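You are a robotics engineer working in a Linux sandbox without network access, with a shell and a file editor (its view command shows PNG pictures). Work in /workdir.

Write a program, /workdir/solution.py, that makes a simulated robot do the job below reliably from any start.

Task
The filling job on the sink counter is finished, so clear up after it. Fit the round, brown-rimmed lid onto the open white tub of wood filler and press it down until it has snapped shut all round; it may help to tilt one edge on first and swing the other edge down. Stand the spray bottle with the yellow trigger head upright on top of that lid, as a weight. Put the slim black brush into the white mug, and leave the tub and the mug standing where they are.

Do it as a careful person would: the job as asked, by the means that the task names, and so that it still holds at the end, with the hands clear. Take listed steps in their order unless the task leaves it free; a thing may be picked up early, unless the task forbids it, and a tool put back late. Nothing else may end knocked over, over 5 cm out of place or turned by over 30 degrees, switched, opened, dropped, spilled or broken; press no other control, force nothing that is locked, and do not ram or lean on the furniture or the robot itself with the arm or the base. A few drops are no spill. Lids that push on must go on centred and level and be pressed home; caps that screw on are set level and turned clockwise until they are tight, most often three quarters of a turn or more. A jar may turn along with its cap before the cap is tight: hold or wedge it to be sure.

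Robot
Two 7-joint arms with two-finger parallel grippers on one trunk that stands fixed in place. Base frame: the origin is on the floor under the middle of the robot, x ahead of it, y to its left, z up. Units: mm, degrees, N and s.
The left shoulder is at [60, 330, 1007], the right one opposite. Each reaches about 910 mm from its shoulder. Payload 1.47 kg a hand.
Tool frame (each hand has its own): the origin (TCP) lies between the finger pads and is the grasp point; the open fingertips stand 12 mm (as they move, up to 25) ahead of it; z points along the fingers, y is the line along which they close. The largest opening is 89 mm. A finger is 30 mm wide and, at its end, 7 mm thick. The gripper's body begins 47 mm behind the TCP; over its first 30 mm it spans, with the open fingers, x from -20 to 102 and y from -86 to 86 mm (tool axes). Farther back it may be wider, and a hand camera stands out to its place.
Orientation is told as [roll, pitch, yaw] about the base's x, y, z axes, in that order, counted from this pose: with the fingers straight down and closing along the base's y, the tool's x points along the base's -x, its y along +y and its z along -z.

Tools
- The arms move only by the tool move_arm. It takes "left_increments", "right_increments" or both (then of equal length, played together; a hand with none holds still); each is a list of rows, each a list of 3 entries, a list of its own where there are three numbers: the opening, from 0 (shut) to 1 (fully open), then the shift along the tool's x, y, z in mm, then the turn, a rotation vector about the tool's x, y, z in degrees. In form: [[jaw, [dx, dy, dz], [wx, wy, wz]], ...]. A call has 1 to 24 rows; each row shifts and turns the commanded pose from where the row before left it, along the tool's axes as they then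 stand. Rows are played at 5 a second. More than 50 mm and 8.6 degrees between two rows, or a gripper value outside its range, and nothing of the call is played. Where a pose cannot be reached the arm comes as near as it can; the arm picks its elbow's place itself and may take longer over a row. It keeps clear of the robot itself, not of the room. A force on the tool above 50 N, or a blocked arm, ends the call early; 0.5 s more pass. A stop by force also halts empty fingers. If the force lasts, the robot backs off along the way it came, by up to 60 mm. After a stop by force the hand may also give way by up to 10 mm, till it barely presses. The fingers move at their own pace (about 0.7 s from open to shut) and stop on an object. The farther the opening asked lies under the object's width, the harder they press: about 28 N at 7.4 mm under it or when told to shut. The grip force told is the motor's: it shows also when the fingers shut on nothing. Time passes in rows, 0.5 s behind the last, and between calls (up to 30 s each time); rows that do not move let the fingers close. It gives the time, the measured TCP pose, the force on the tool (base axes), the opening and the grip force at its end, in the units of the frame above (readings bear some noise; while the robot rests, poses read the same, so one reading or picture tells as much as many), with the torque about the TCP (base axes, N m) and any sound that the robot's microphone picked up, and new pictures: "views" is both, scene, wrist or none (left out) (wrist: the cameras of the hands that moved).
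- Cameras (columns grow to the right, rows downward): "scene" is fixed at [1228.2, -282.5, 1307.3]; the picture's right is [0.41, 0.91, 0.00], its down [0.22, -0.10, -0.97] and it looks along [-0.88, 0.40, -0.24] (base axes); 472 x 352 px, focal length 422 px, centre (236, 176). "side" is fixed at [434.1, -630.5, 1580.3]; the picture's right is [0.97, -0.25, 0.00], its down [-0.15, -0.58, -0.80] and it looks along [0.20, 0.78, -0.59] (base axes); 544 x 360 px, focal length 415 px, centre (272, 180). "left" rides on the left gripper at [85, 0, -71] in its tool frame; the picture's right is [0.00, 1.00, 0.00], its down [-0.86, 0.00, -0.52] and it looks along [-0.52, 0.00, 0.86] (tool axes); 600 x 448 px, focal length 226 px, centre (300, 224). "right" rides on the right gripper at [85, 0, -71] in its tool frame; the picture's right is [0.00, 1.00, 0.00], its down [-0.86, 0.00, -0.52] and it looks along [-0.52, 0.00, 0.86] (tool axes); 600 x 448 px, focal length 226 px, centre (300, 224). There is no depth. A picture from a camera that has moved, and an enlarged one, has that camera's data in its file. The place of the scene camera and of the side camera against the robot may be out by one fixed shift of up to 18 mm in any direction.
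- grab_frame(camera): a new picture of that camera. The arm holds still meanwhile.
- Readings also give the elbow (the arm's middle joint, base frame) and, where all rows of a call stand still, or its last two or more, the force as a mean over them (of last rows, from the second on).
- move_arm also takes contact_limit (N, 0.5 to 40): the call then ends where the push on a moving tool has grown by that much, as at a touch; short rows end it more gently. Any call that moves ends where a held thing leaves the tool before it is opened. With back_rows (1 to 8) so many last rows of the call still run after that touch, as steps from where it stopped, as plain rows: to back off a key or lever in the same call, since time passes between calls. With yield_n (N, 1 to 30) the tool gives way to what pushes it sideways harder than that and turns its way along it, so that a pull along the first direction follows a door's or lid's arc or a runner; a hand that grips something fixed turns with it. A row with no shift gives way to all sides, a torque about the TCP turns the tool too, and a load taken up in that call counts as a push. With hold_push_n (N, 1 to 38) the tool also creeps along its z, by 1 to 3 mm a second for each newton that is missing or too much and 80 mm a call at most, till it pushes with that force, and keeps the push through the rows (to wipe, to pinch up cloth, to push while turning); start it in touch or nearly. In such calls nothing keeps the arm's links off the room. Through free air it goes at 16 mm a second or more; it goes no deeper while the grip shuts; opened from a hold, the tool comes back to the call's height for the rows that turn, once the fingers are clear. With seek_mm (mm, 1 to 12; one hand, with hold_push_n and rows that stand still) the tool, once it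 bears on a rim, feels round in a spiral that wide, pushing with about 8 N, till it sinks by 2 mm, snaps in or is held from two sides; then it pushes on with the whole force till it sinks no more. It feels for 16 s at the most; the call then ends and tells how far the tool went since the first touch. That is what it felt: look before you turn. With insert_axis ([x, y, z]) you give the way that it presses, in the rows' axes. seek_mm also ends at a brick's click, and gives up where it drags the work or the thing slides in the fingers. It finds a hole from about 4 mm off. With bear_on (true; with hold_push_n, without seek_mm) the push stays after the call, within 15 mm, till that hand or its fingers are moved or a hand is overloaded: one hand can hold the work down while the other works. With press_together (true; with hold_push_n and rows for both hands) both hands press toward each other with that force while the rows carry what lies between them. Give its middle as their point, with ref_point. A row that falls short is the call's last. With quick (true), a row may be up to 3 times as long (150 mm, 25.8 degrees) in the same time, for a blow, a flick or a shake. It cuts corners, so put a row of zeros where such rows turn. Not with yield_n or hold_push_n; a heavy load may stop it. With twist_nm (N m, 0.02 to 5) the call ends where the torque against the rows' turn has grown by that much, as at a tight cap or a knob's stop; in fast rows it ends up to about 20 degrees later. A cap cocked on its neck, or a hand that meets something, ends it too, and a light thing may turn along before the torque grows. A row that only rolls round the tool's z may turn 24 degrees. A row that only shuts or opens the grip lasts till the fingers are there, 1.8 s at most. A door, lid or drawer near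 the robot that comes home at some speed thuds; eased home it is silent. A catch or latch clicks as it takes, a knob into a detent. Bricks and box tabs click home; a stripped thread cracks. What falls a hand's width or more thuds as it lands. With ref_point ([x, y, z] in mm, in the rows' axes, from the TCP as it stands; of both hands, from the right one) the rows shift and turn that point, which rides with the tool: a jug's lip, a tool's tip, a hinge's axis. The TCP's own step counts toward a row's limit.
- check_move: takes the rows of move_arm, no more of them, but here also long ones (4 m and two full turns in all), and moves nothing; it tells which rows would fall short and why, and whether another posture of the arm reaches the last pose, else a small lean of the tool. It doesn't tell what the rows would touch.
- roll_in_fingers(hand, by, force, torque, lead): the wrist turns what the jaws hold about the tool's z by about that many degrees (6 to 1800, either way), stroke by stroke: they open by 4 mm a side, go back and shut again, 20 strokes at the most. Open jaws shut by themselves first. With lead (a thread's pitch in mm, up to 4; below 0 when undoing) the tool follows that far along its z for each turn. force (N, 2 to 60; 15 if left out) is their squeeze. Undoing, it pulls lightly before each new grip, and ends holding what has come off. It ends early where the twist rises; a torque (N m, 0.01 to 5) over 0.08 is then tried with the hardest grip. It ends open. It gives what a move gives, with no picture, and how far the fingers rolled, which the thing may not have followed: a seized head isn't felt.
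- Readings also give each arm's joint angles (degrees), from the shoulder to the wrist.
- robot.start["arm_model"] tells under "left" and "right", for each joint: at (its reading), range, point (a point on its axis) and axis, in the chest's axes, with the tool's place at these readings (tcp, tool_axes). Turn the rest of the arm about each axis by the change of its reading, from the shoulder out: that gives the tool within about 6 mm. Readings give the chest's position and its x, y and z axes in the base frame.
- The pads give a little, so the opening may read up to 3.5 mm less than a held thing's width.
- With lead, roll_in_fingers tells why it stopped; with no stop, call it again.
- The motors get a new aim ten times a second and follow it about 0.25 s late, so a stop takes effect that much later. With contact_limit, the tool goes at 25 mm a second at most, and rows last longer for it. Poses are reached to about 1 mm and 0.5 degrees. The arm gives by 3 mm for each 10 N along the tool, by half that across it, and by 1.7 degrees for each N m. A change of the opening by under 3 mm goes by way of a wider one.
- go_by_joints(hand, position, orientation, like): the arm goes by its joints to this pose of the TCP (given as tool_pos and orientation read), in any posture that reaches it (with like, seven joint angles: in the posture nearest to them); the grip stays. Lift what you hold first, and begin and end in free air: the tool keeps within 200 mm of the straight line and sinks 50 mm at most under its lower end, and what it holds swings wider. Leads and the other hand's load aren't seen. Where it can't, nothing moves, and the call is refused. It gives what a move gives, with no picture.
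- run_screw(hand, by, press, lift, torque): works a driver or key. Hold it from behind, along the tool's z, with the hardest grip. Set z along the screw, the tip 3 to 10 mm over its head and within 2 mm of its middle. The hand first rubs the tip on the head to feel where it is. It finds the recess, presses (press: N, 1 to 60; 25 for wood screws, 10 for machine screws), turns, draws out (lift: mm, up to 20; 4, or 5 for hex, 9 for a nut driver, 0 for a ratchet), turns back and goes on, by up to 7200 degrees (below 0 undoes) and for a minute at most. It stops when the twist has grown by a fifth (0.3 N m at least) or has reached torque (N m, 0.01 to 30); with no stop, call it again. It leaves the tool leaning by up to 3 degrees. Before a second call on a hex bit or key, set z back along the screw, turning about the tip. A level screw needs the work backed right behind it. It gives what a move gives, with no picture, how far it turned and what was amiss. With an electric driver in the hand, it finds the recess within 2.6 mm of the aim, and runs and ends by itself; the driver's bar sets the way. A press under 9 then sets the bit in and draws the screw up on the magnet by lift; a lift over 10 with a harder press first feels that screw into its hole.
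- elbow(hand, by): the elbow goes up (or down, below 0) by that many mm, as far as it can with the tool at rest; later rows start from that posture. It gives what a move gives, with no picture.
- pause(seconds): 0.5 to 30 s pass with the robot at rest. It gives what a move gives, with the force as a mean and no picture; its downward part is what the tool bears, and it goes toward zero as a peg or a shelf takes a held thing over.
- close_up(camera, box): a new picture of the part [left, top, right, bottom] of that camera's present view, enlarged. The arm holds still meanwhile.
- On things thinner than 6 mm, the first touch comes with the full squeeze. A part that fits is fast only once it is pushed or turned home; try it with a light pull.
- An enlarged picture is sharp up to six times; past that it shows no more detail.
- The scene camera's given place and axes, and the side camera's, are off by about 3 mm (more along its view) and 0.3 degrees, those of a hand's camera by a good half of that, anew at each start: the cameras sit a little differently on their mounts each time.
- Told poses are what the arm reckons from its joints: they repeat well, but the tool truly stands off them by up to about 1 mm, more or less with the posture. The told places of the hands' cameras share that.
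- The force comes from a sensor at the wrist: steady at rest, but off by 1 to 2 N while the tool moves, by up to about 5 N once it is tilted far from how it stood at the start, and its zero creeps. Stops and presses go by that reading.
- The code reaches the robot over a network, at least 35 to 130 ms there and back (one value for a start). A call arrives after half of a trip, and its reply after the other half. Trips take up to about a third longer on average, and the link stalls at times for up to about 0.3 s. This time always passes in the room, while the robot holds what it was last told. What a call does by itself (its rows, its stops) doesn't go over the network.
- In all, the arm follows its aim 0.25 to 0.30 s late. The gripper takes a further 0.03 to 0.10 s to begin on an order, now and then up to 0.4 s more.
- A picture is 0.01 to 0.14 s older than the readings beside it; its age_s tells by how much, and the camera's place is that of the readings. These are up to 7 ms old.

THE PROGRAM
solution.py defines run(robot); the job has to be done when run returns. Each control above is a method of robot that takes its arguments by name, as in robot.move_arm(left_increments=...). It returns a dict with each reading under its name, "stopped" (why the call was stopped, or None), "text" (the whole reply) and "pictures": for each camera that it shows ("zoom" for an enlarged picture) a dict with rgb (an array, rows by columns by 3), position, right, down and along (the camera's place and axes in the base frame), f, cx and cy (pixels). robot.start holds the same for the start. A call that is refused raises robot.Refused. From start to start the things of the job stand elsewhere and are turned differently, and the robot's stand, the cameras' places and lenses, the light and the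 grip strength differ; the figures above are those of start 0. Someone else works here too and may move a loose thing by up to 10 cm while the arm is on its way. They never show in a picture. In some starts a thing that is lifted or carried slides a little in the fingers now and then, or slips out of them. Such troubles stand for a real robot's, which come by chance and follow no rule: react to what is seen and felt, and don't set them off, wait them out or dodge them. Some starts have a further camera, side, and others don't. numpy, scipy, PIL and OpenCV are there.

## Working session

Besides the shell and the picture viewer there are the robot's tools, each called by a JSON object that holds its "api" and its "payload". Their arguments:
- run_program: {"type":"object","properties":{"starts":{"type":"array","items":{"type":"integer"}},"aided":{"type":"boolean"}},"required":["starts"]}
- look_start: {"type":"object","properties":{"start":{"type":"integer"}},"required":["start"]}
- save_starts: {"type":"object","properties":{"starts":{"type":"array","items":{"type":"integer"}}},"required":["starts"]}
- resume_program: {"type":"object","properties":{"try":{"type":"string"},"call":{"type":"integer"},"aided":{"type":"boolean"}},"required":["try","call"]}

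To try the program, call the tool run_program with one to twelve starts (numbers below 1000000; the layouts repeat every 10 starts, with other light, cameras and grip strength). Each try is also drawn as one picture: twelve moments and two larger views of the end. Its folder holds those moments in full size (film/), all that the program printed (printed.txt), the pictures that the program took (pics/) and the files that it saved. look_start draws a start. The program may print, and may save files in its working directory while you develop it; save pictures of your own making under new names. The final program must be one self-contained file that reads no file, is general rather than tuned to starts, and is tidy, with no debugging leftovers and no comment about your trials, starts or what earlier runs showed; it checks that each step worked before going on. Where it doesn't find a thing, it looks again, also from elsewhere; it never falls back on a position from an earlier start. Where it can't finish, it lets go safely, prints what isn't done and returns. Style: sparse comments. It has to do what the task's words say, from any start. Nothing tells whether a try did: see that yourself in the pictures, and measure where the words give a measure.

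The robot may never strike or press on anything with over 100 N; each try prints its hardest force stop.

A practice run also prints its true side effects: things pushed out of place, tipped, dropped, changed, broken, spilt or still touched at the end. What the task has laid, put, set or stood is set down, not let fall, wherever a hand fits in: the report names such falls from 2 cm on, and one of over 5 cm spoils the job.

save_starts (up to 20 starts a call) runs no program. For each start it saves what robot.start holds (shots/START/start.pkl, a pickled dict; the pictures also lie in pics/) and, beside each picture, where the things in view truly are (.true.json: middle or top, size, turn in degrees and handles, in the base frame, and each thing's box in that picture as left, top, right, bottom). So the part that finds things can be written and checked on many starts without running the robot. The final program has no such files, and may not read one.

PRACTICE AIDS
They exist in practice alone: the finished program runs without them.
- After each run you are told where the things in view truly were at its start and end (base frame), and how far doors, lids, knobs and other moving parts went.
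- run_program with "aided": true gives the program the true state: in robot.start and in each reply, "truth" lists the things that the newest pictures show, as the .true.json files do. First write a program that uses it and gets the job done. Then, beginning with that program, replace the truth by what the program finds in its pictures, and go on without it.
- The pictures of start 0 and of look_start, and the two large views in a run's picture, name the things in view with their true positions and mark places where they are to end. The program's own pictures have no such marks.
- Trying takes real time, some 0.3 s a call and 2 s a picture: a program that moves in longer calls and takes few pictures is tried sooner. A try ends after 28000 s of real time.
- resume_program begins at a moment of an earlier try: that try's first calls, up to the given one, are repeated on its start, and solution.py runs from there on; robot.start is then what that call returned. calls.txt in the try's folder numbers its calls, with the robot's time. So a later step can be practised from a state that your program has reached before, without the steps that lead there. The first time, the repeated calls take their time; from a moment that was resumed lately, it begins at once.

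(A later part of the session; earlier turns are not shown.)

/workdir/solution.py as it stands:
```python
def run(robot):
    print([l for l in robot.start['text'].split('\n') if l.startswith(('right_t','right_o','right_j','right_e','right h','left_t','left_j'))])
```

View /workdir/runs/061_start96/film.png

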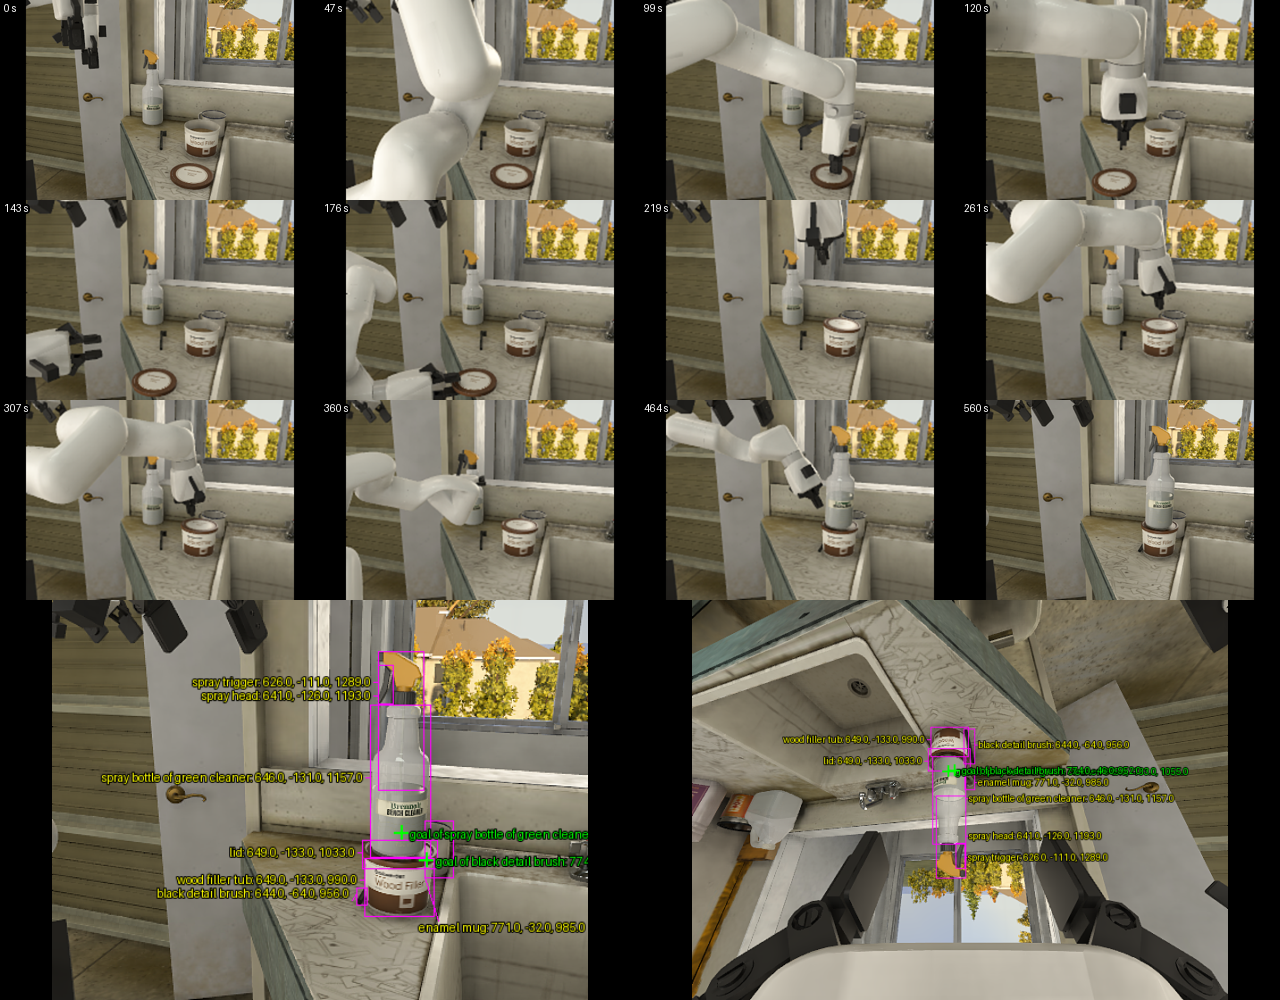

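```bash
cd /workdir; cat dset.py sl.py; cat src/c_vision.py
```

```text
import pickle,glob,cv2,numpy as np,functools
from devworld import *
RUNS=sorted(glob.glob('/workdir/runs/022_start[1235]')+glob.glob('/workdir/runs/023_start*')+glob.glob('/workdir/runs/015_start*'))
def load(f,decode=True):
    d=pickle.load(open(f,'rb'))
    if decode:
        for p in d['pics'].values(): p['rgb']=cv2.imdecode(p['rgb'],1)
    d['file']=f; return d
def looks(label,runs=None):
    for r in runs or RUNS:
        for f in sorted(glob.glob(r+'/look_*.pkl')):
            d=load(f,False)
            if d['label']==label: yield f
def true_foot(d,name):
    t=d['truth'].get(NAMES[name])
    if not t: return None
    r=Room(); set_truth(r,{NAMES[name]:t}); p=r.things[name]
    if name=='lid': p[2]=t['centre'][2]-4.7
    return p
import tools_truth as tt, os
@functools.lru_cache(None)
def start_of(run): return pickle.load(open(run+'/start.pkl','rb'))
def world(d):
    S=start_of(os.path.dirname(d['file'])); room=Room(); arms=[Arm(Fake(S),room,h) for h in HANDS]
    for a in arms:
        st=d['arms'][a.hand]; a.pos,a.rot,a.opening,a.posture=st['pos'],st['rot'],st['opening'],st['posture']
        if st['load']: a.load=Load(st['load'][0],np.zeros((1,3)),(a.pos,a.rot)); a.load.points=st['load'][1]
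    arms[0].other,arms[1].other=arms[1],arms[0]
    room.things.update(d['things']); room.brush_axis=d['axis']
    for k in list(room.things):
        p=true_foot(d,k)
        if p is not None: room.things[k]=p
    return room,arms
def views_of(d,name,cams=None):
    room,arms=world(d); out=[]
    skip={'lid':('lid','tub'),'tub':('lid','tub')}.get(name,(name,))
    for c,p in d['pics'].items():
        if cams and c not in cams: continue
        v=View(p,c,2.0 if c in HANDS else 10.0); v.hide(arms[0].solids()+arms[1].solids()+room.solids(skip)); out.append(v)
    return out
def true_pose(d,name):
    p=true_foot(d,name)
    if p is None: return None
    t=d['truth'][NAMES[name]]; yaw=t['yaw']+(180 if name=='bottle' else 0)
    if t['tilt']>1 or any(a['load'] and a['load'][0]==name for a in d['arms'].values()): return None
    out={'lid':lid_outline,'tub':tub_outline,'mug':mug_outline,'bottle':bottle_outline,'brush':brush_outline}[name]
    if name=='lid' and p[2]>1000: out=shut_outline
    if name=='lid': p[2]=945 if p[2]<1000 else t['foot_top_z'][0]+.3
    if name=='brush' and t['foot_top_z'][0]>950: return None
    return out,p,yaw
def draw(v,outline,pose,size=(450,336),text=''):
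    im=v.rgb.copy(); pr=Probes(v,outline,pose); off,clear,seen=pr.measure(1.5); px=pr.place(pr.points,.8)
    im[v.nearest<pr.range]=(im[v.nearest<pr.range]*.6+[0,0,100]).astype(np.uint8)
    for p,n,o,c,s,no in zip(px,pr.normals,off,clear,seen,pr.noise):
        if abs(p).max()>3000: continue
        col=(0,255,0) if c>.5 and abs(o)<1.7*no else (255,0,0) if s else (120,120,255)
        cv2.line(im,tuple(np.int32((p-.5)*16)),tuple(np.int32((p-.5+n*5)*16)),col,1,cv2.LINE_AA,4)
    im=cv2.resize(im,size,interpolation=cv2.INTER_AREA); cv2.putText(im,text,(3,14),0,.45,(255,255,0)); return im
def sheet(ims,n=4,f='/workdir/pics/m.png'):
    ims=list(ims); ims+=[ims[0]*0]*(-len(ims)%n)
    cv2.imwrite(f,np.vstack([np.hstack(ims[i:i+n]) for i in range(0,len(ims),n)])[...,::-1])
import sys
from dset import *
run=glob.glob('/workdir/runs/'+sys.argv[1])[0]; ims=[]
for n in sys.argv[2:]:
    d=load(run+'/look_%03d.pkl'%int(n))
    print(n,{k:(t['centre'],t['tilt']) for k,t in d['truth'].items() if k in NAMES.values()},{h:(a['pos'],a['opening']) for h,a in d['arms'].items()})
    for c in ('scene','side','right','left'):
        im=cv2.resize(d['pics'][c]['rgb'],(400,300),interpolation=cv2.INTER_AREA) if c in d['pics'] else np.zeros((300,400,3),np.uint8)
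        cv2.putText(im,n+' '+c,(3,14),0,.5,(255,255,0)); ims.append(im)
sheet(ims,4)


# ---------------------------------------------------------------- vision

# Weights of log brightness, redness and yellowness.
TINTS = {"dark": (-0.7, 0, 0), "brown": (-0.3, 0.9, 0.4), "tan": (0, 1.0, 1.0), "yellow": (0, 0.3, 0.7),
         "blue": (-0.9, 0, -0.6), "light": (1.0, 0, 0)}
ROUGHNESS = {"yellow": 1.6, "dark": 0.7}  # mm by which the outlines may miss edges of these tints


class View:
    """A picture with its camera; doubt is how far that camera may stand from where it is told to."""

    def __init__(self, picture, camera=None, doubt=2.0):
        self.camera, self.doubt = camera, doubt
        self.eye = np.asarray(picture["position"], float)
        self.axes = np.array([picture["right"], picture["down"], picture["along"]], float)
        self.f, self.centre = picture["f"], np.array([picture["cx"], picture["cy"]], float)
        self.rgb, self.size = picture["rgb"], np.array(picture["rgb"].shape[1::-1])
        self.nearest = np.full(self.rgb.shape[:2], 1e4, np.float32)

    def image(self):
        red, green, blue = np.moveaxis(np.log(self.rgb.astype(np.float32) + 6), -1, 0)
        return np.dstack([(red + green + blue) / 3, red - green, green - blue])

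    def pixels(self, points):
        x, y, depth = (points @ axis - self.eye @ axis for axis in self.axes)
        gain = self.f / np.maximum(depth, 10)
        return np.stack([np.where(depth > 10, x * gain + self.centre[0], -1e4), y * gain + self.centre[1]], -1)

    def scale(self, point):
        """Pixels a millimetre."""
        return self.f / max(10.0, (point - self.eye) @ self.axes[2])

    def hide(self, solids):
        """Note where these convex solids cover the picture, and how near they are."""
        for solid in sorted(solids, key=lambda solid: -np.linalg.norm(solid - self.eye, axis=1).min()):
            seen = (solid - self.eye) @ self.axes.T
            if (seen[:, 2] > 10).mean() > 0.5:
                pixels = np.clip(seen[:, :2] / np.maximum(seen[:, 2:], 5) * self.f + self.centre, -2e4, 2e4)
                cv2.fillConvexPoly(self.nearest, cv2.convexHull(pixels.astype(np.int32)), np.linalg.norm(seen, axis=1).min())

    def shown(self, points):
        """The share of the points that are in the picture and not hidden."""
        return np.mean(look_up(self.nearest, self.pixels(points)[None]) > length(points.mean(0) - self.eye) - 60)

    @functools.lru_cache(24)
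    def steps(self, tint, blur):
        """The tint's step across each pixel, along columns and rows."""
        smooth = cv2.GaussianBlur(cv2.transform(self.image, np.float32([TINTS[tint]])), (0, 0), blur)
        return cv2.merge([cv2.Sobel(smooth, -1, *order, scale=0.31 * math.hypot(blur, 0.8)) for order in ((1, 0), (0, 1))])

    def dark_share(self, lines):
        """For rows of points along lines, the share at which something at least pencil thick is darker than both sides."""
        middle = lines.mean((0, 1))
        across = unit(np.cross(lines[:, -1] - lines[:, 0], middle - self.eye))[:, None]
        light = cv2.GaussianBlur(self.image[..., 0], (0, 0), max(0.5, self.scale(middle)))
        bands = np.array([look_up(light, self.pixels(lines + across * off)) for off in range(-26, 27, 2)])
        seen = look_up(self.nearest, self.pixels(lines)) > length(middle - self.eye)
        darker = np.array([np.minimum(bands[k:k + 8].max(0), bands[k + 15:k + 23].max(0)) - bands[k + 10:k + 13].max(0)
                           for k in range(5)])
        return (np.clip((darker - 0.35) / 0.25, 0, 1) * seen).mean(2).max(0)

    def plan(self, middle, reach, cell):
        """The brightness of the level plane through middle as seen from above, and where it is in view."""
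        steps = np.arange(-round(reach / cell), round(reach / cell) + 1) * cell
        places = middle + np.stack([*np.meshgrid(steps, steps, indexing="ij"), np.zeros((len(steps),) * 2)], -1)
        smooth = cv2.GaussianBlur(self.image[..., 0], (0, 0), max(0.4, 0.45 * cell * self.scale(middle)))
        found = look_up(np.dstack([smooth, self.nearest]), self.pixels(places))
        return found[..., 0], found[..., 1] > np.linalg.norm(places - self.eye, axis=2)


def look_up(image, pixels):
    return cv2.remap(image, (pixels - 0.5).astype(np.float32), None, cv2.INTER_LINEAR, borderValue=0)


# An outline is a list of edges as they show from an eye, all in the thing's own axes. An edge is (points along it,
# a point on the side where the tint is stronger, the tint, how far it lies from the points away from that side).

def arc(eye, radius, height, first, last, step=15):
    """Points on a level circle, between these bearings counted from the eye's."""
    angles = np.radians(azimuth(eye) + np.linspace(first, last, round((last - first) / step) + 1))
    return np.stack([radius * np.cos(angles), radius * np.sin(angles), np.full(len(angles), height)], 1)


def flanks(eye, radius, low, high, tint, count, top_radius=None):
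    """The two sides of an upright cylinder or cone."""
    graze = math.degrees(math.acos(min(0.99, radius / length(eye[:2]))))
    ends = zip(*(arc(eye, r, h, -graze, graze, 2 * graze) for r, h in ((radius, low), (top_radius or radius, high))))
    return [(np.linspace(a, b, count), UP * (low + high) / 2, tint, 0) for a, b in ends]


def rim_outline(eye):
    """The lid without its label, as it shows when it is upturned."""
    middle, near, far = UP * LID_H / 2, (-67, 67), (105, 255)
    edges = [(arc(eye, LID_R - 0.2, LID_H - 0.5, *(far if eye[2] > LID_H else near)), middle, "brown", 0),
             (arc(eye, LID_R, 0.7, *(near if eye[2] > 0 else far)), middle, "brown", 0)]
    return edges + flanks(eye, LID_R, 2, LID_H - 2.5, "brown", 2)


def lid_outline(eye):
    label = arc(eye, LABEL_R, LABEL_H, 0, 345)
    return rim_outline(eye) + [(label, label * [1.1, 1.1, 1], "brown", 0)] * int(eye[2] > LID_H + 0.2 * length(eye[:2]))


def wall_outline(eye):
    """The tub's white sides and the brown band round its foot."""
    bottom, top = arc(eye, *BAND[0], -66, 66, 11), arc(eye, *BAND[1], -66, 66, 22)
    return [(bottom, bottom + UP, "brown", 0), (top, top - UP, "brown", 0)] + flanks(eye, 52.2, 50, 74, "light", 4, 53.6)


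def tub_outline(eye):
    def within(points, radius, height):
        crossing = points + (eye - points) * ((height - points[:, 2]) / (eye[2] - points[:, 2]))[:, None]
        return points[np.hypot(crossing[:, 0], crossing[:, 1]) < radius - 1.5]

    edges = wall_outline(eye) + flanks(eye, TUB_R, TUB_H - 6, TUB_H - 2, "light", 2)
    if eye[2] > TUB_H + 5:
        filler, lip = within(arc(eye, *FILLER, 5, 355, 10), *LIP), within(arc(eye, *LIP, -85, 85, 10), *FILLER)
        edges += [(points, points * [0.9, 0.9, 1], "tan", 0) for points in (filler, lip) if len(points) > 1]
    return edges


def shut_outline(eye):
    """The lid on the tub, from the lid's foot."""
    drop = UP * (SHUT_H - LID_H)
    return lid_outline(eye) + [(points - drop, side - drop, *rest) for points, side, *rest in wall_outline(eye + drop)]


def mug_outline(eye):
    """The blue line of the rim, and the white body."""
    rim, foot = arc(eye, *MUG_RIM, 0, 345), arc(eye, *MUG_FOOT, -72, 72, 12)
    edges = [(rim, rim * [grow, grow, 1], "blue", 1.7) for grow in (0.9, 1.1)]
    return edges + [(foot, foot + UP, "light", 0)] + flanks(eye, MUG_FOOT[0] + 0.5, 8, 58, "light", 7)


def handle_outline(eye):
    """The mug's handle, which points along x."""
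    out = np.array([turn([0, 1, 0], angle)[:, 0] for angle in range(-70, 71, 14)])
    bow, across = [48, 0, 46] + out * 23, unit(np.cross(eye, np.cross(out, [0, 1, 0])))
    return [(bow, bow + across * side, "light", 4.0) for side in (1, -1)]


def bottle_outline(eye):
    """The yellow head, whose trigger points along x, and the black collar under it."""
    corners = np.array([[x, y, h] for x, h in HEAD for y in (-11, 11)])
    ray = unit(UP * 270 - eye)
    plane = tool_axes(ray, UP + [0.01, 0, 0])[:, :2]
    flat = (corners - eye) @ plane / ((corners - eye) @ ray)[:, None]
    hull = corners[cv2.convexHull(flat.astype(np.float32), returnPoints=False)[:, 0]]
    edges = [(np.linspace(a, b, 2 + round(length((b - a) @ plane) / 7) + 1)[1:-1], UP * 270, "yellow", 0)
             for a, b in zip(hull, np.roll(hull, 1, 0)) if length((b - a) @ plane) > 11]
    radius, low, high = COLLAR
    foot = arc(eye, radius, low, -60, 60, 20)
    return edges + [(foot, foot + UP, "dark", 0)] + flanks(eye, radius, low + 3, high - 3, "dark", 4)


def brush_outline(eye, bristles=(0, -1, 0)):
    """The brush lies along x with its head forward; where the bristles point down, they prop the head up."""
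    end, neck, edges = BRUSH_L / 2, BRUSH_L / 2 - BRUSH_HEAD, []
    along = unit(at((end, 0), PROP * (bristles[2] < 0)))
    across = unit(np.cross(eye, along))
    tuft = across @ bristles * BRISTLES
    across, tuft = across * math.copysign(1, tuft), abs(tuft) * (abs(tuft) > 7)
    for side, last in ((-1, end - 4), (1, neck - 8 if tuft else end - 4)):
        shaft = np.linspace(5 - end, last, round((last + end) / 9))[:, None] * along
        edges.append((shaft, shaft - across * side, "dark", BRUSH_R - 0.3))
    ends = [(-end, 0, 1), (end, 0, -1)]
    if tuft:
        tips = np.linspace(neck + 5, end - 5, 5)[:, None] * along + np.multiply(bristles, BRISTLES)
        edges.append((tips, tips - across, "dark", 1.0))
        ends += [(end, 0.55, -1), (neck, 0.65, 1)]
    for x, out, inward in ends:
        points = x * along + np.multiply(bristles, out * BRISTLES) + np.linspace(-2, 2, 3)[:, None] * across
        edges.append((points, points + along * inward, "dark", 3 * abs(unit(eye)[0])))
    return edges


def shaft_outline(eye, first, last):
    """A stretch of the brush's shaft, which runs along x."""
    shaft = np.linspace([first, 0, 0], [last, 0, 0], round((last - first) / 6))
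    return [(shaft, shaft + unit(np.cross(eye, [side, 0, 0])), "dark", BRUSH_R - 0.3) for side in (1, -1)]


class Probes:
    """Points on an outline in one view, with the way across it in the picture."""

    def __init__(self, view, outline, pose):
        self.view, (origin, axes) = view, pose
        local, normals, self.tints, offsets = [], [], [], []
        for points, side, tint, offset in outline((view.eye - origin) @ axes):
            pixels = view.pixels(origin + points @ axes.T)
            normal = np.gradient(pixels, axis=0)[:, ::-1] * [1, -1]
            normal /= np.linalg.norm(normal, axis=1, keepdims=True) + 1e-9
            normal *= np.sign(np.sum(normal * (view.pixels(origin + side @ axes.T) - pixels), 1))[:, None]
            local, normals = local + [points], normals + [normal]
            self.tints, offsets = self.tints + [tint] * len(points), offsets + [offset] * len(points)
        self.local, self.normals, self.offsets = np.vstack(local), np.vstack(normals), np.array(offsets, float)
        self.points = origin + self.local @ axes.T
        middle = self.points.mean(0)
        self.scale, self.range = view.scale(middle), length(middle - view.eye)
        self.noise = np.hypot(0.6, np.array([ROUGHNESS.get(tint, 0.4) for tint in self.tints]) * self.scale)

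    def read(self, pixels, blur):
        """At rows of pixels, one for each probe: the step across the outline, the whole step, and whether in view."""
        blur, found = min(max(0.8, 1.25 ** round(math.log(blur, 1.25))), 18), np.empty(pixels.shape, np.float32)
        for tint in set(self.tints):
            chosen = np.array(self.tints) == tint
            found[:, chosen] = look_up(self.view.steps(tint, blur), pixels[:, chosen])
        across = found[..., 0] * self.normals[:, 0] + found[..., 1] * self.normals[:, 1]
        return across, np.sqrt(found[..., 0] ** 2 + found[..., 1] ** 2), look_up(self.view.nearest, pixels) > self.range

    def place(self, points, blur):
        """Where the edges show at this blur; those of a thin line spread with it."""
        spread = np.where(self.offsets > 1.5, np.maximum(self.offsets * self.scale, 1.1 * blur), self.offsets * self.scale)
        return self.view.pixels(points) - self.normals * spread[:, None]

    def score(self, shifts, cell):
        """For each shift of the thing, how well the probes agree in sum, and how many are in view."""
        blur = max(0.8, 0.55 * cell * self.scale)
        across, whole, seen = self.read(self.place(shifts[:, None] + self.points, blur), blur)
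        agree = across * np.abs(across) / ((whole + 0.1) * (whole + 1e-3))
        return (agree * seen).sum(1) / len(self.local), seen.mean(1)

    def measure(self, reach):
        """How many pixels off each probe the nearest fitting edge is, how clear it is, and which are in view."""
        reach = max(reach * self.scale, 2.5 * self.noise.max(), 2.0)
        blur, steps = max(0.8, min(reach / 4, 0.5 * self.scale + reach / 10)), np.linspace(-reach, reach, 21)
        across, whole, seen = self.read(self.place(self.points, blur) + steps[:, None, None] * self.normals, blur)
        worth = np.maximum(across, 0) ** 3 / (whole ** 2 + 1e-6) * (1 - 0.6 * (steps[:, None] / reach) ** 2)
        best, each = worth[1:-1].argmax(0) + 1, np.arange(len(self.local))
        before, peak, after = (across[best + k, each] for k in (-1, 0, 1))
        bend = np.minimum(before + after - 2 * peak, -1e-6)
        off = steps[best] + np.clip((before - after) / (2 * bend), -1.5, 1.5) * (steps[1] - steps[0])
        clear = np.clip(worth[best, each] / 0.15 - 0.2, 0, 1) * (peak > 0.9 * np.maximum(before, after))
        return off, clear * seen.all(0), seen.all(0)


def search(views, outline, middle, reach, turns=(0,), cell=4.0, allowed=None):
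    """The likeliest places on the level plane round middle: (score, place, turn, each view's shift), best first."""
    tile = 33
    count = max(1, round(2 * reach / cell / tile))
    tile = math.ceil(2 * reach / cell / count)
    steps = (np.arange(count * tile) - (count * tile - 1) / 2) * cell
    places = middle + np.stack([*np.meshgrid(steps, steps, indexing="ij"), np.zeros((len(steps),) * 2)], -1)
    wanted = np.ones(places.shape[:2], bool) if allowed is None else allowed(places)
    sums, seen = np.zeros((2, len(views), len(turns)) + places.shape[:2], np.float32)
    rise = UP * np.vstack([edge[0] for edge in outline(at((400, 0), 400))])[:, 2].mean()
    tiles = [np.s_[i:i + tile, j:j + tile] for i, j in itertools.product(range(0, len(steps), tile), repeat=2)]
    for (v, view), part, (t, degrees) in itertools.product(enumerate(views), tiles, enumerate(turns)):
        centre = places[part].mean((0, 1))
        border = view.size / 2 + (tile * cell + 100) * view.scale(centre + rise)
        if wanted[part].any() and np.all(np.abs(view.pixels(centre + rise) - view.size / 2) < border):
            probes = Probes(view, outline, (centre, turn(UP, degrees)))
            sums[v, t][part][wanted[part]], seen[v, t][part][wanted[part]] = probes.score(places[part][wanted[part]] - centre, cell)
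    slack = [round(1.5 * view.doubt / cell + 0.2) for view in views]
    merit = sums - 0.2 * seen
    total = sum(ndimage.maximum_filter(merit[v], (1, 2 * k + 1, 2 * k + 1)) * 0.8 + merit[v] * 0.2 for v, k in enumerate(slack))
    total = np.where(wanted, total, -9)
    peaks = []
    for _ in range(3):
        t, i, j = np.unravel_index(total.argmax(), total.shape)
        if total[t, i, j] <= 0:
            break
        shifts = []
        for v, k in enumerate(slack):
            part = np.s_[max(i - k, 0):i + k + 1, max(j - k, 0):j + k + 1]
            near = places[part].reshape(-1, 3) - places[i, j]
            shifts.append(near[(merit[v, t][part].ravel() - 0.002 * np.linalg.norm(near, axis=1)).argmax()])
        peaks.append((total[t, i, j], places[i, j], turns[t], np.array(shifts)))
        total[:, np.linalg.norm(places - places[i, j], axis=2) < 25] = -9
    return peaks


def fit(views, parts, start, doubts, shifts, reaches=(6, 4, 2.5, 1.5, 1.5)):
    """Fit outlines to the edges in all views at once, each view with a shift of its own.

    parts(x) gives the outlines with their poses. Gives x, the shifts, and for each view and outline the shares of the
    probes that are in view and that lie on an edge.
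    """
    n = len(start)
    x = np.concatenate([start, np.ravel(shifts)]).astype(float)
    prior = np.concatenate([start, np.zeros(3 * len(views))])
    stiffness = np.concatenate([doubts, np.repeat([view.doubt for view in views], 3)]) ** -2.0
    for reach in reaches:
        normal, pull, shares = np.diag(stiffness), stiffness * (prior - x), []
        nudged = [parts(x[:n] + 0.01 * step) for step in np.eye(n)]
        for v, view in enumerate(views):
            own = slice(n + 3 * v, n + 3 * v + 3)
            for k, (outline, (origin, axes)) in enumerate(parts(x[:n])):
                probes = Probes(view, outline, (origin + x[own], axes))
                off, clear, seen = probes.measure(reach)
                base = view.pixels(probes.points)
                slope = np.stack([np.sum((view.pixels(probes.points + step * 0.01) - base) * probes.normals, 1) / 0.01
                                  for step in np.eye(3)], 1)
                rows = np.zeros((len(off), len(x)))
                rows[:, own] = slope
                for i, moved in enumerate(nudged):
                    motion = moved[k][1][0] - origin + probes.local @ (moved[k][1][1] - axes).T
                    rows[:, i] = np.sum(slope * motion, 1) / 0.01
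                noise = probes.noise
                weight = clear / (noise ** 2 * (1 + (off / np.maximum(1.4 * noise, 0.4 * reach * probes.scale)) ** 2)) * 25 / len(off)
                normal += rows.T @ (rows * weight[:, None])
                pull += rows.T @ (weight * off)
                shares.append((seen.mean(), np.mean(clear * (np.abs(off) < 1.7 * noise))))
        x += np.linalg.solve(normal, pull)
    return x[:n], x[n:].reshape(-1, 3), np.reshape(shares, (len(views), -1, 2))
```

```bash
cd /workdir; cat final.sh; cat build.sh; ./final.sh; wc -l src/*.py solution.py; ls
```

```text
#!/bin/bash
cd /workdir; ./build.sh; grep -v '#dbg' lib.py > solution.py
python - <<'P'
import ast,re,collections
s=open('/workdir/solution.py').read(); t=ast.parse(s)
words=collections.Counter(re.findall(r'[A-Za-z_]\w*',s))
for n in ast.walk(t):
    if isinstance(n,(ast.FunctionDef,ast.ClassDef)) and words[n.name]<2 and n.name!='run': print('unused',n.name)
    if isinstance(n,ast.Name) and isinstance(n.ctx,ast.Store) and words[n.id]<2: print('unused',n.id)
    if isinstance(n,ast.Attribute) and isinstance(n.ctx,ast.Store) and words[n.attr]<2: print('unused attr',n.attr)
    if isinstance(n,ast.FunctionDef):
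        st={m.id for m in ast.walk(n) if isinstance(m,ast.Name) and isinstance(m.ctx,ast.Store)}|{a.arg for a in n.args.args}
        ld={m.id for m in ast.walk(n) if isinstance(m,ast.Name) and isinstance(m.ctx,ast.Load)}
        for v in st-ld-{'_','self'}: print('unused local',n.name,v)
print(len(s.splitlines()),'lines; longest',max(map(len,s.splitlines())),'; >125:',sum(len(l)>125 for l in s.splitlines()))
P
#!/bin/bash
cd /workdir; cat src/[a-y]_*.py > lib.py
2017 lines; longest 134 ; >125: 17
   197 src/a_geom.py
    94 src/b_room.py
   308 src/c_vision.py
    82 src/c_zcounter.py
   312 src/d_motion.py
   226 src/e_ways.py
   273 src/f_eyes.py
   523 src/g_job.py
    17 src/h_run.py
  2017 solution.py
  4049 total
__pycache__
arg.json
build.sh
calls.py
deveyes.py
devlib.py
devlog.py
devres.py
devres2.py
devworld.py
dset.py
ed.py
fallback_040.py
final.sh
final_054.py
lib.py
mont.py
noside.txt
o1.txt
o2.txt
pics
roommap.py
runs
shots
showlook.py
sl.py
sl2.py
sol_dev.py
solution.py
src
src_bak1
src_bak2
src_bak3
src_bak4
src_bak5
src_bak6
start0
stress.py
summ.py
t_abs.py
t_askew.py
t_brush.py
t_cal.py
t_counter.py
t_dbg.py
t_det.py
t_glance.py
t_handle.py
t_held.py
t_held2.py
t_hops.py
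t_hops2.py
t_hops3.py
t_hops4.py
t_hops5.py
t_inmug.py
t_inmug2.py
t_mem.py
t_mug.py
t_over.py
t_peer.py
t_pick.py
t_pinch.py
t_plan.py
t_plan2.py
t_plan3.py
t_push.py
t_sum.py
t_surv.py
t_sweep.py
t_swing.py
t_swing2.py
t_top.py
t_ways.py
t_x.py
tools_truth.py
vis.py
```

```bash
cd /workdir; cat src/f_eyes.py
```

```text
# ---------------------------------------------------------------- finding things

# The ways that each thing can rest: its outline then, and its height over the counter.
RESTS = {"lid": [(lid_outline, 0), (rim_outline, 0), (shut_outline, SHUT_H - LID_H)],
         "tub": [(tub_outline, 0)], "mug": [(mug_outline, 0)], "bottle": [(bottle_outline, 0), (bottle_outline, SHUT_H)],
         "brush": [(functools.partial(brush_outline, bristles=(0, y, z)), BRUSH_R + PROP * (z < 0))
                   for y, z in ((-1, 0), (1, 0), (0, -1))]}
TURNS = {"bottle": range(0, 360, 30), "brush": range(0, 360, 6)}
EXTENTS = {"lid": (LID_R, -10, 20), "tub": (TUB_R, 0, TUB_H), "mug": (MUG_R, 40, MUG_H + 10),
           "bottle": (45, 190, BOTTLE_H + 10), "brush": (BRUSH_L / 2, -5, 5)}
LIKELY, SURE, PLAIN = 0.3, 0.55, 1.6  # merits from which a sight counts, needs no wider search, and has no rival


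def merit_of(shares):
    """How well an outline fits, from its shares in each view."""
    each = shares[:, 1] - 0.3 * shares[:, 0]
    return float(np.sum(np.where(each > 0, each, each / 2)))


class Sight:
    """An outline fitted to the views, from a peak of the search."""

    upturned, low_side = False, None

    def __init__(self, views, outline, peak, height_doubt=0.01):
        _, place, degrees, shifts = peak
        x, self.shifts, shares = fit(views, lambda x: [(outline, (x[:3], turn(UP, x[3])))], [*place, degrees],
                                     [30, 30, height_doubt, 20], shifts)
        self.views, self.foot, self.degrees, self.shares = views, x[:3], x[3], shares[:, 0]
        self.upturned, self.base = outline is rim_outline, self.foot
        self.outline = outline  #dbg
        self.merit = merit_of(self.shares) * (0.6 if self.upturned else 1)  # the rim alone fits either way up


class AskewSight(Sight):
    """The lid lying loose on the tub (its base), with a tilt and a place of its own."""

    def __init__(self, views, peak, tub):
        def parts(x):
            axes = Rotation.from_rotvec([-x[4], x[3], 0], degrees=True).as_matrix()
            return [(lid_outline, (x[:3], axes)), (wall_outline, (at(x[5:], tub[2]), np.eye(3)))]

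        x, self.shifts, shares = fit(views, parts, [*peak[1], 0, 0, *tub[:2]], [30, 30, 3, 5, 5, 15, 15], peak[3],
                                     (9, 6, 4, 2.5, 1.5, 1.5))
        self.views, self.foot, self.base, self.shares = views, x[:3], at(x[5:], tub[2]), shares.mean(1)
        self.low_side = unit(at(x[3:5], 1e-6))
        self.merit = merit_of(self.shares) * 0.8 * (length(x[3:5]) > 2.5)
        self.x = x  #dbg


def best_sight(sights):
    return max(sights, key=lambda sight: sight.merit, default=None)


def pose_scores(views, outline, poses):
    """How well the outline shows at each pose."""
    nudges, scores = box_points((-1, -1, -1), (1, 1, 1), 1), np.zeros(len(poses))
    for view, (i, pose) in itertools.product(views, enumerate(poses)):
        agree, seen = Probes(view, outline, pose).score(nudges * view.doubt, 4)
        scores[i] += (agree - 0.2 * seen).max()
    return scores


class Eyes:
    """Takes the pictures and keeps the room's things where they are seen."""

    def __init__(self, robot, room, arms):
        self.robot, self.room = robot, room
        self.arms = {arm.hand: arm for arm in arms}
        self.first = robot.start["pictures"]
        self.mounts, self.offsets = {}, {}
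        room.cameras = [np.array(picture["position"]) for camera, picture in self.first.items() if camera not in HANDS]
        for hand, arm in self.arms.items():
            picture = self.first[hand]
            axes = np.array([picture["right"], picture["down"], picture["along"]])
            self.mounts[hand] = ((picture["position"] - arm.pos) @ arm.rot, axes @ arm.rot)
        self.overview = [self.view(camera, picture) for camera, picture in self.first.items()]

    def view(self, camera, picture, skip=()):
        view = View(picture, camera, 2.0 if camera in self.arms else 4.0 if camera in self.offsets else 10.0)
        view.offset = self.offsets.get(camera, 0)
        view.eye = view.eye - view.offset
        view.hide([solid for arm in self.arms.values() for solid in arm.solids()] + self.room.solids(skip))
        return view

    def lens(self, camera):
        """The camera as it stands now, with its first picture."""
        picture = dict(self.first[camera])
        if camera in self.arms:
            arm, (place, axes) = self.arms[camera], self.mounts[camera]
            picture["position"] = arm.pos + arm.rot @ place
            picture["right"], picture["down"], picture["along"] = axes @ arm.rot.T
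        return picture

    def look(self, points, skip):
        """New views, enlarged on the points, from the cameras that show some of them."""
        views = []
        for camera in self.first:
            view = self.view(camera, self.lens(camera), skip)
            if view.shown(points) < 0.1:
                continue
            pixels = view.pixels(points)
            pixels = np.clip(pixels[pixels[:, 0] > -1e4], 0, view.size)
            low, high = pixels.min(0), pixels.max(0)
            half = view.size / 2 * np.clip(((high - low) / view.size).max(), 1 / 5, 1)
            middle = np.clip((low + high) / 2, half, view.size - half)
            box = np.round(np.concatenate([middle - half, middle + half])).astype(int).tolist()
            views.append(self.view(camera, self.robot.close_up(camera=camera, box=box)["pictures"]["zoom"], skip))
        return views

    def look_at(self, name, middle, reach):
        radius, low, high = EXTENTS[name]
        points = [ring(middle + UP * h, (radius + reach) * share) for h in (low, high) for share in (0.3, 0.65, 1)]
        return self.look(np.vstack(points), (name, "tub") if name == "lid" else (name,))

    def spot(self, name, views, middle, reach):
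        """The best sight of the thing within reach of middle, in any way that it can rest."""
        counter, sights = self.room.counter, []
        for outline, height in RESTS[name]:
            if (reach > 50 or abs(counter.top + height - middle[2]) < 20) and all(sight.merit < PLAIN for sight in sights):
                peaks = search(views, outline, at(middle, counter.top + height), reach, TURNS.get(name, (0,)), 4.0,
                               lambda places: counter.margin(places) > (-25 if name == "lid" else 15))
                sights += [Sight(views, outline, peak) for peak in peaks if peak[0] > peaks[0][0] / 2]
        tub = self.room.things["tub"]
        if name == "lid" and length(tub + UP * TUB_H - middle) < reach + 45 and all(sight.merit < 1 for sight in sights):
            sights += [AskewSight(views, peak, tub) for peak in search(views, lid_outline, tub + UP * (TUB_H - 2), 32)[:1]]
        return best_sight(sights)

    def note(self, name, sight):
        if name == "mug" and length(sight.foot - self.room.things["mug"]) > 12:
            self.room.handle = None
        self.room.things[name] = sight.foot
        if name == "brush":
            self.room.brush_axis = unit(heading(sight.degrees) * BRUSH_L / 2 + UP * (sight.foot[2] - self.room.counter.top - BRUSH_R))
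        if name == "bottle":
            self.room.trigger = heading(sight.degrees)
        if name == "lid":
            self.room.upturned, self.room.low_side = sight.upturned, sight.low_side
            if sight.foot[2] > self.room.counter.top + TUB_H / 2:
                self.room.things["tub"] = at(sight.base, self.room.counter.top)

    def calibrate(self, sight):
        """Learn how far off the fixed cameras stand from a thing that a hand's camera has seen too."""
        good = {view.camera: view.offset + shift for view, shift, share in zip(sight.views, sight.shifts, sight.shares)
                if share[1] > 0.6}
        if good.keys() & self.arms.keys():
            self.offsets.update({camera: offset for camera, offset in good.items() if camera not in self.arms})

    def find(self, name, everywhere=False):
        """Look for the thing where it was, then round that place; tells whether it was found."""
        counter, last = self.room.counter, self.room.things.get(name)
        sight = None if last is None else self.spot(name, self.look_at(name, last, 25), last, 16)
        if not sight or sight.merit < SURE or length(sight.foot - last) > 7:
            middle, reach = (counter.corner + counter.axes @ [-130, 290, 0], 380) if everywhere or last is None else (last, 130)
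            sight = self.spot(name, self.look_at(name, middle, reach), middle, reach) or sight
            if not sight or sight.merit < LIKELY / 2:
                return False
            sight = self.spot(name, self.look_at(name, sight.foot, 25), sight.foot, 16)
        if not sight or sight.merit < LIKELY:
            return False
        self.note(name, sight)
        self.calibrate(sight)
        return True

    def look_over(self):
        """Bring the places of the standing things up to date."""
        for name in ("tub", "mug", "bottle"):
            self.find(name)
        if self.room.handle is None:
            self.find_handle()

    def gather(self, cameras):
        """Add whole pictures to the overview."""
        self.overview += [self.view(camera, self.robot.grab_frame(camera=camera)["pictures"][camera]) for camera in cameras]

    def survey(self):
        """Find the counter and what stands on it in the overview; tells whether that worked."""
        def in_reach(places):
            return (places[..., 0] > -100) & (np.abs(np.hypot(places[..., 0], places[..., 1]) - 650) < 350)

        views = self.overview
        peaks = [peak for z in range(800, 1100, 30) for peak in search(views, lid_outline, at((200, 0), z), 850, (0,), 8, in_reach)]
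        if not peaks:
            return False
        sights = {"lid": Sight(views, lid_outline, max(peaks, key=lambda peak: peak[0]), 30)}
        for name in ("tub", "mug", "bottle"):
            outline = RESTS[name][0][0]
            peaks = search(views, outline, sights["lid"].foot, 650, TURNS.get(name, (0,))[::2], 6, in_reach)
            sights[name] = best_sight(Sight(views, outline, peak) for peak in peaks)
        self.log = sights  #dbg
        if not all(sight and sight.merit > SURE for sight in sights.values()):
            return False
        self.room.things.update({name: sight.foot for name, sight in sights.items()})
        self.calibrate(sights["lid"])
        for view in views:
            view.hide(self.room.solids(()))
            view.eye = view.eye - self.offsets.get(view.camera, 0)
        self.room.counter = find_counter(views, sights["lid"].foot, list(self.room.things.values()))
        return True

    def place_counter(self):
        self.room.counter = fit_counter(self.overview, self.room.counter)

    def find_handle(self):
        """Note the way that the mug's handle points, if one way stands out."""
        mug, bearings = self.room.things["mug"], np.arange(0, 360, 10)
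        views = self.look(np.vstack([ring(mug + UP * h, 85) for h in (0, MUG_H)]), ())
        scores = pose_scores(views, handle_outline, [(mug, turn(UP, bearing)) for bearing in bearings])
        if scores.max() > np.roll(scores, -scores.argmax())[3:-2].max() + 0.2:
            self.room.handle = heading(bearings[scores.argmax()])

    def held_lid(self, arm):
        """See how the held lid hangs (middle and droop, as for hooked_pose); tells whether the tub is seen under it."""
        ahead, tub, load = arm.rot[:, 2], self.room.things["tub"], arm.load
        level = tool_axes(np.cross(ahead, np.cross(UP, ahead)), ahead)

        def lid(x):
            axes = turn(level[:, 1], x[3]) @ level
            return [(lid_outline, (arm.pos + arm.rot @ x[:3] - ahead * LID_R + axes @ [LID_R, 0, -LID_H / 2], axes))]

        def both(x):
            return lid(x) + [(tub_outline, (at(x[4:], tub[2]), np.eye(3)))]

        rim = ring(arm.pos + arm.rot @ PINCH, LID_R + 12)
        views = self.look(np.vstack([rim + UP * 12, rim - UP * 80, ring(tub, TUB_R + 12)]), ("lid", "tub"))
        doubts, reaches = [3, 1.5, 4, 8, 15, 15], (9, 6, 4, 2.5, 1.5, 1.5)
        fits = [fit(views, lid, [*PINCH, droop], doubts[:4], np.zeros((len(views), 3)), reaches) for droop in range(0, 105, 8)]
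        x, shifts, shares = max(fits, key=lambda found: merit_of(found[2][:, 0]))
        self.log = x, shares, views, lid, shifts  #dbg
        if merit_of(shares[:, 0]) < LIKELY:
            raise Failed("the lid is not seen in the fingers")
        load.middle, load.droop = x[:3], x[3]
        for peak in search(views, tub_outline, tub, 24)[:1]:
            x, _, shares = fit(views, both, [*PINCH, load.droop, *peak[1][:2]], doubts, shifts, reaches[1:])
            self.log = x, shares, views, both, _  #dbg
            if min(merit_of(shares[:, 0]), merit_of(shares[:, 1])) > LIKELY:
                load.middle, load.droop, self.room.things["tub"] = x[:3], x[3], at(x[4:], tub[2])
                return True
        return False

    def held_brush(self, arm):
        """See how far the brush has swung between the fingers; gives that angle and turns the load by it."""
        points = arm.load.points
        axis = unit(points[0] - points[-1])
        pivot = points[0] + axis * (([0, 0, tip_reach(arm.opening) - 5] - points[0]) @ axis)
        swings = np.array([swing for swing in range(-90, 91, 3) if swing == 0 or (turn([0, 1, 0], swing) @ axis)[2] > -0.35])
        tips = np.array([turn([0, 1, 0], swing) @ (points[0] - pivot) for swing in swings])
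        lines = arm.pos + (pivot + tips[:, None] * np.linspace(0.25, 1.2, 20)[:, None]) @ arm.rot.T
        shaft, end, beyond = lines[:, :15], lines[:, 11:15], lines[:, 16:]
        views = [view for view in self.look(np.vstack(lines[:, ::3]), ("brush",)) if view.camera != arm.hand]
        poses = [(arm.pos + arm.rot @ pivot, arm.rot @ tool_axes([0, 1, 0], tip)) for tip in tips]
        scores = -np.minimum(0.02 * np.abs(swings), 0.15 + 0.003 * np.abs(swings))
        for view in views:
            edges = pose_scores([view], lambda eye: shaft_outline(eye, 10, length(tips[0]) - 8), poses)
            support = edges + 0.5 * view.dark_share(shaft) + 0.4 * view.dark_share(end)
            scores += support - 0.6 * np.maximum(support, 0.5) * view.dark_share(beyond)  # the brush does not run on
        swing = swings[scores.argmax()] if scores.max() > 0.45 else 0
        arm.load.points = pivot + (points - pivot) @ turn([0, 1, 0], swing).T
        self.log = scores.max(), swing  #dbg
        return abs(swing)

    def brush_in_mug(self):
        """Whether two cameras see the brush leaning on the mug's rim from inside."""
        rim = self.room.things["mug"] + UP * MUG_H
        views = self.look(np.vstack([ring(rim + UP * h, r) for h in (-20, 50) for r in (20, 80)]), ("mug", "brush"))
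        axes = np.array([turn(UP, bearing) @ turn([0, 1, 0], -slope)[:, 0]
                         for bearing, slope in itertools.product(range(0, 360, 5), (40, 48, 56, 64))])
        lines = (rim + unit(axes * [1, 1, 0]) * 36)[:, None] + axes[:, None] * np.linspace(-14, 32, 9)[:, None]
        shares = np.sort([view.dark_share(lines) for view in views], 0)
        self.log = shares[-2].max() if len(views) > 1 else 0  #dbg
        return len(views) > 1 and shares[-2].max() > 0.48
```

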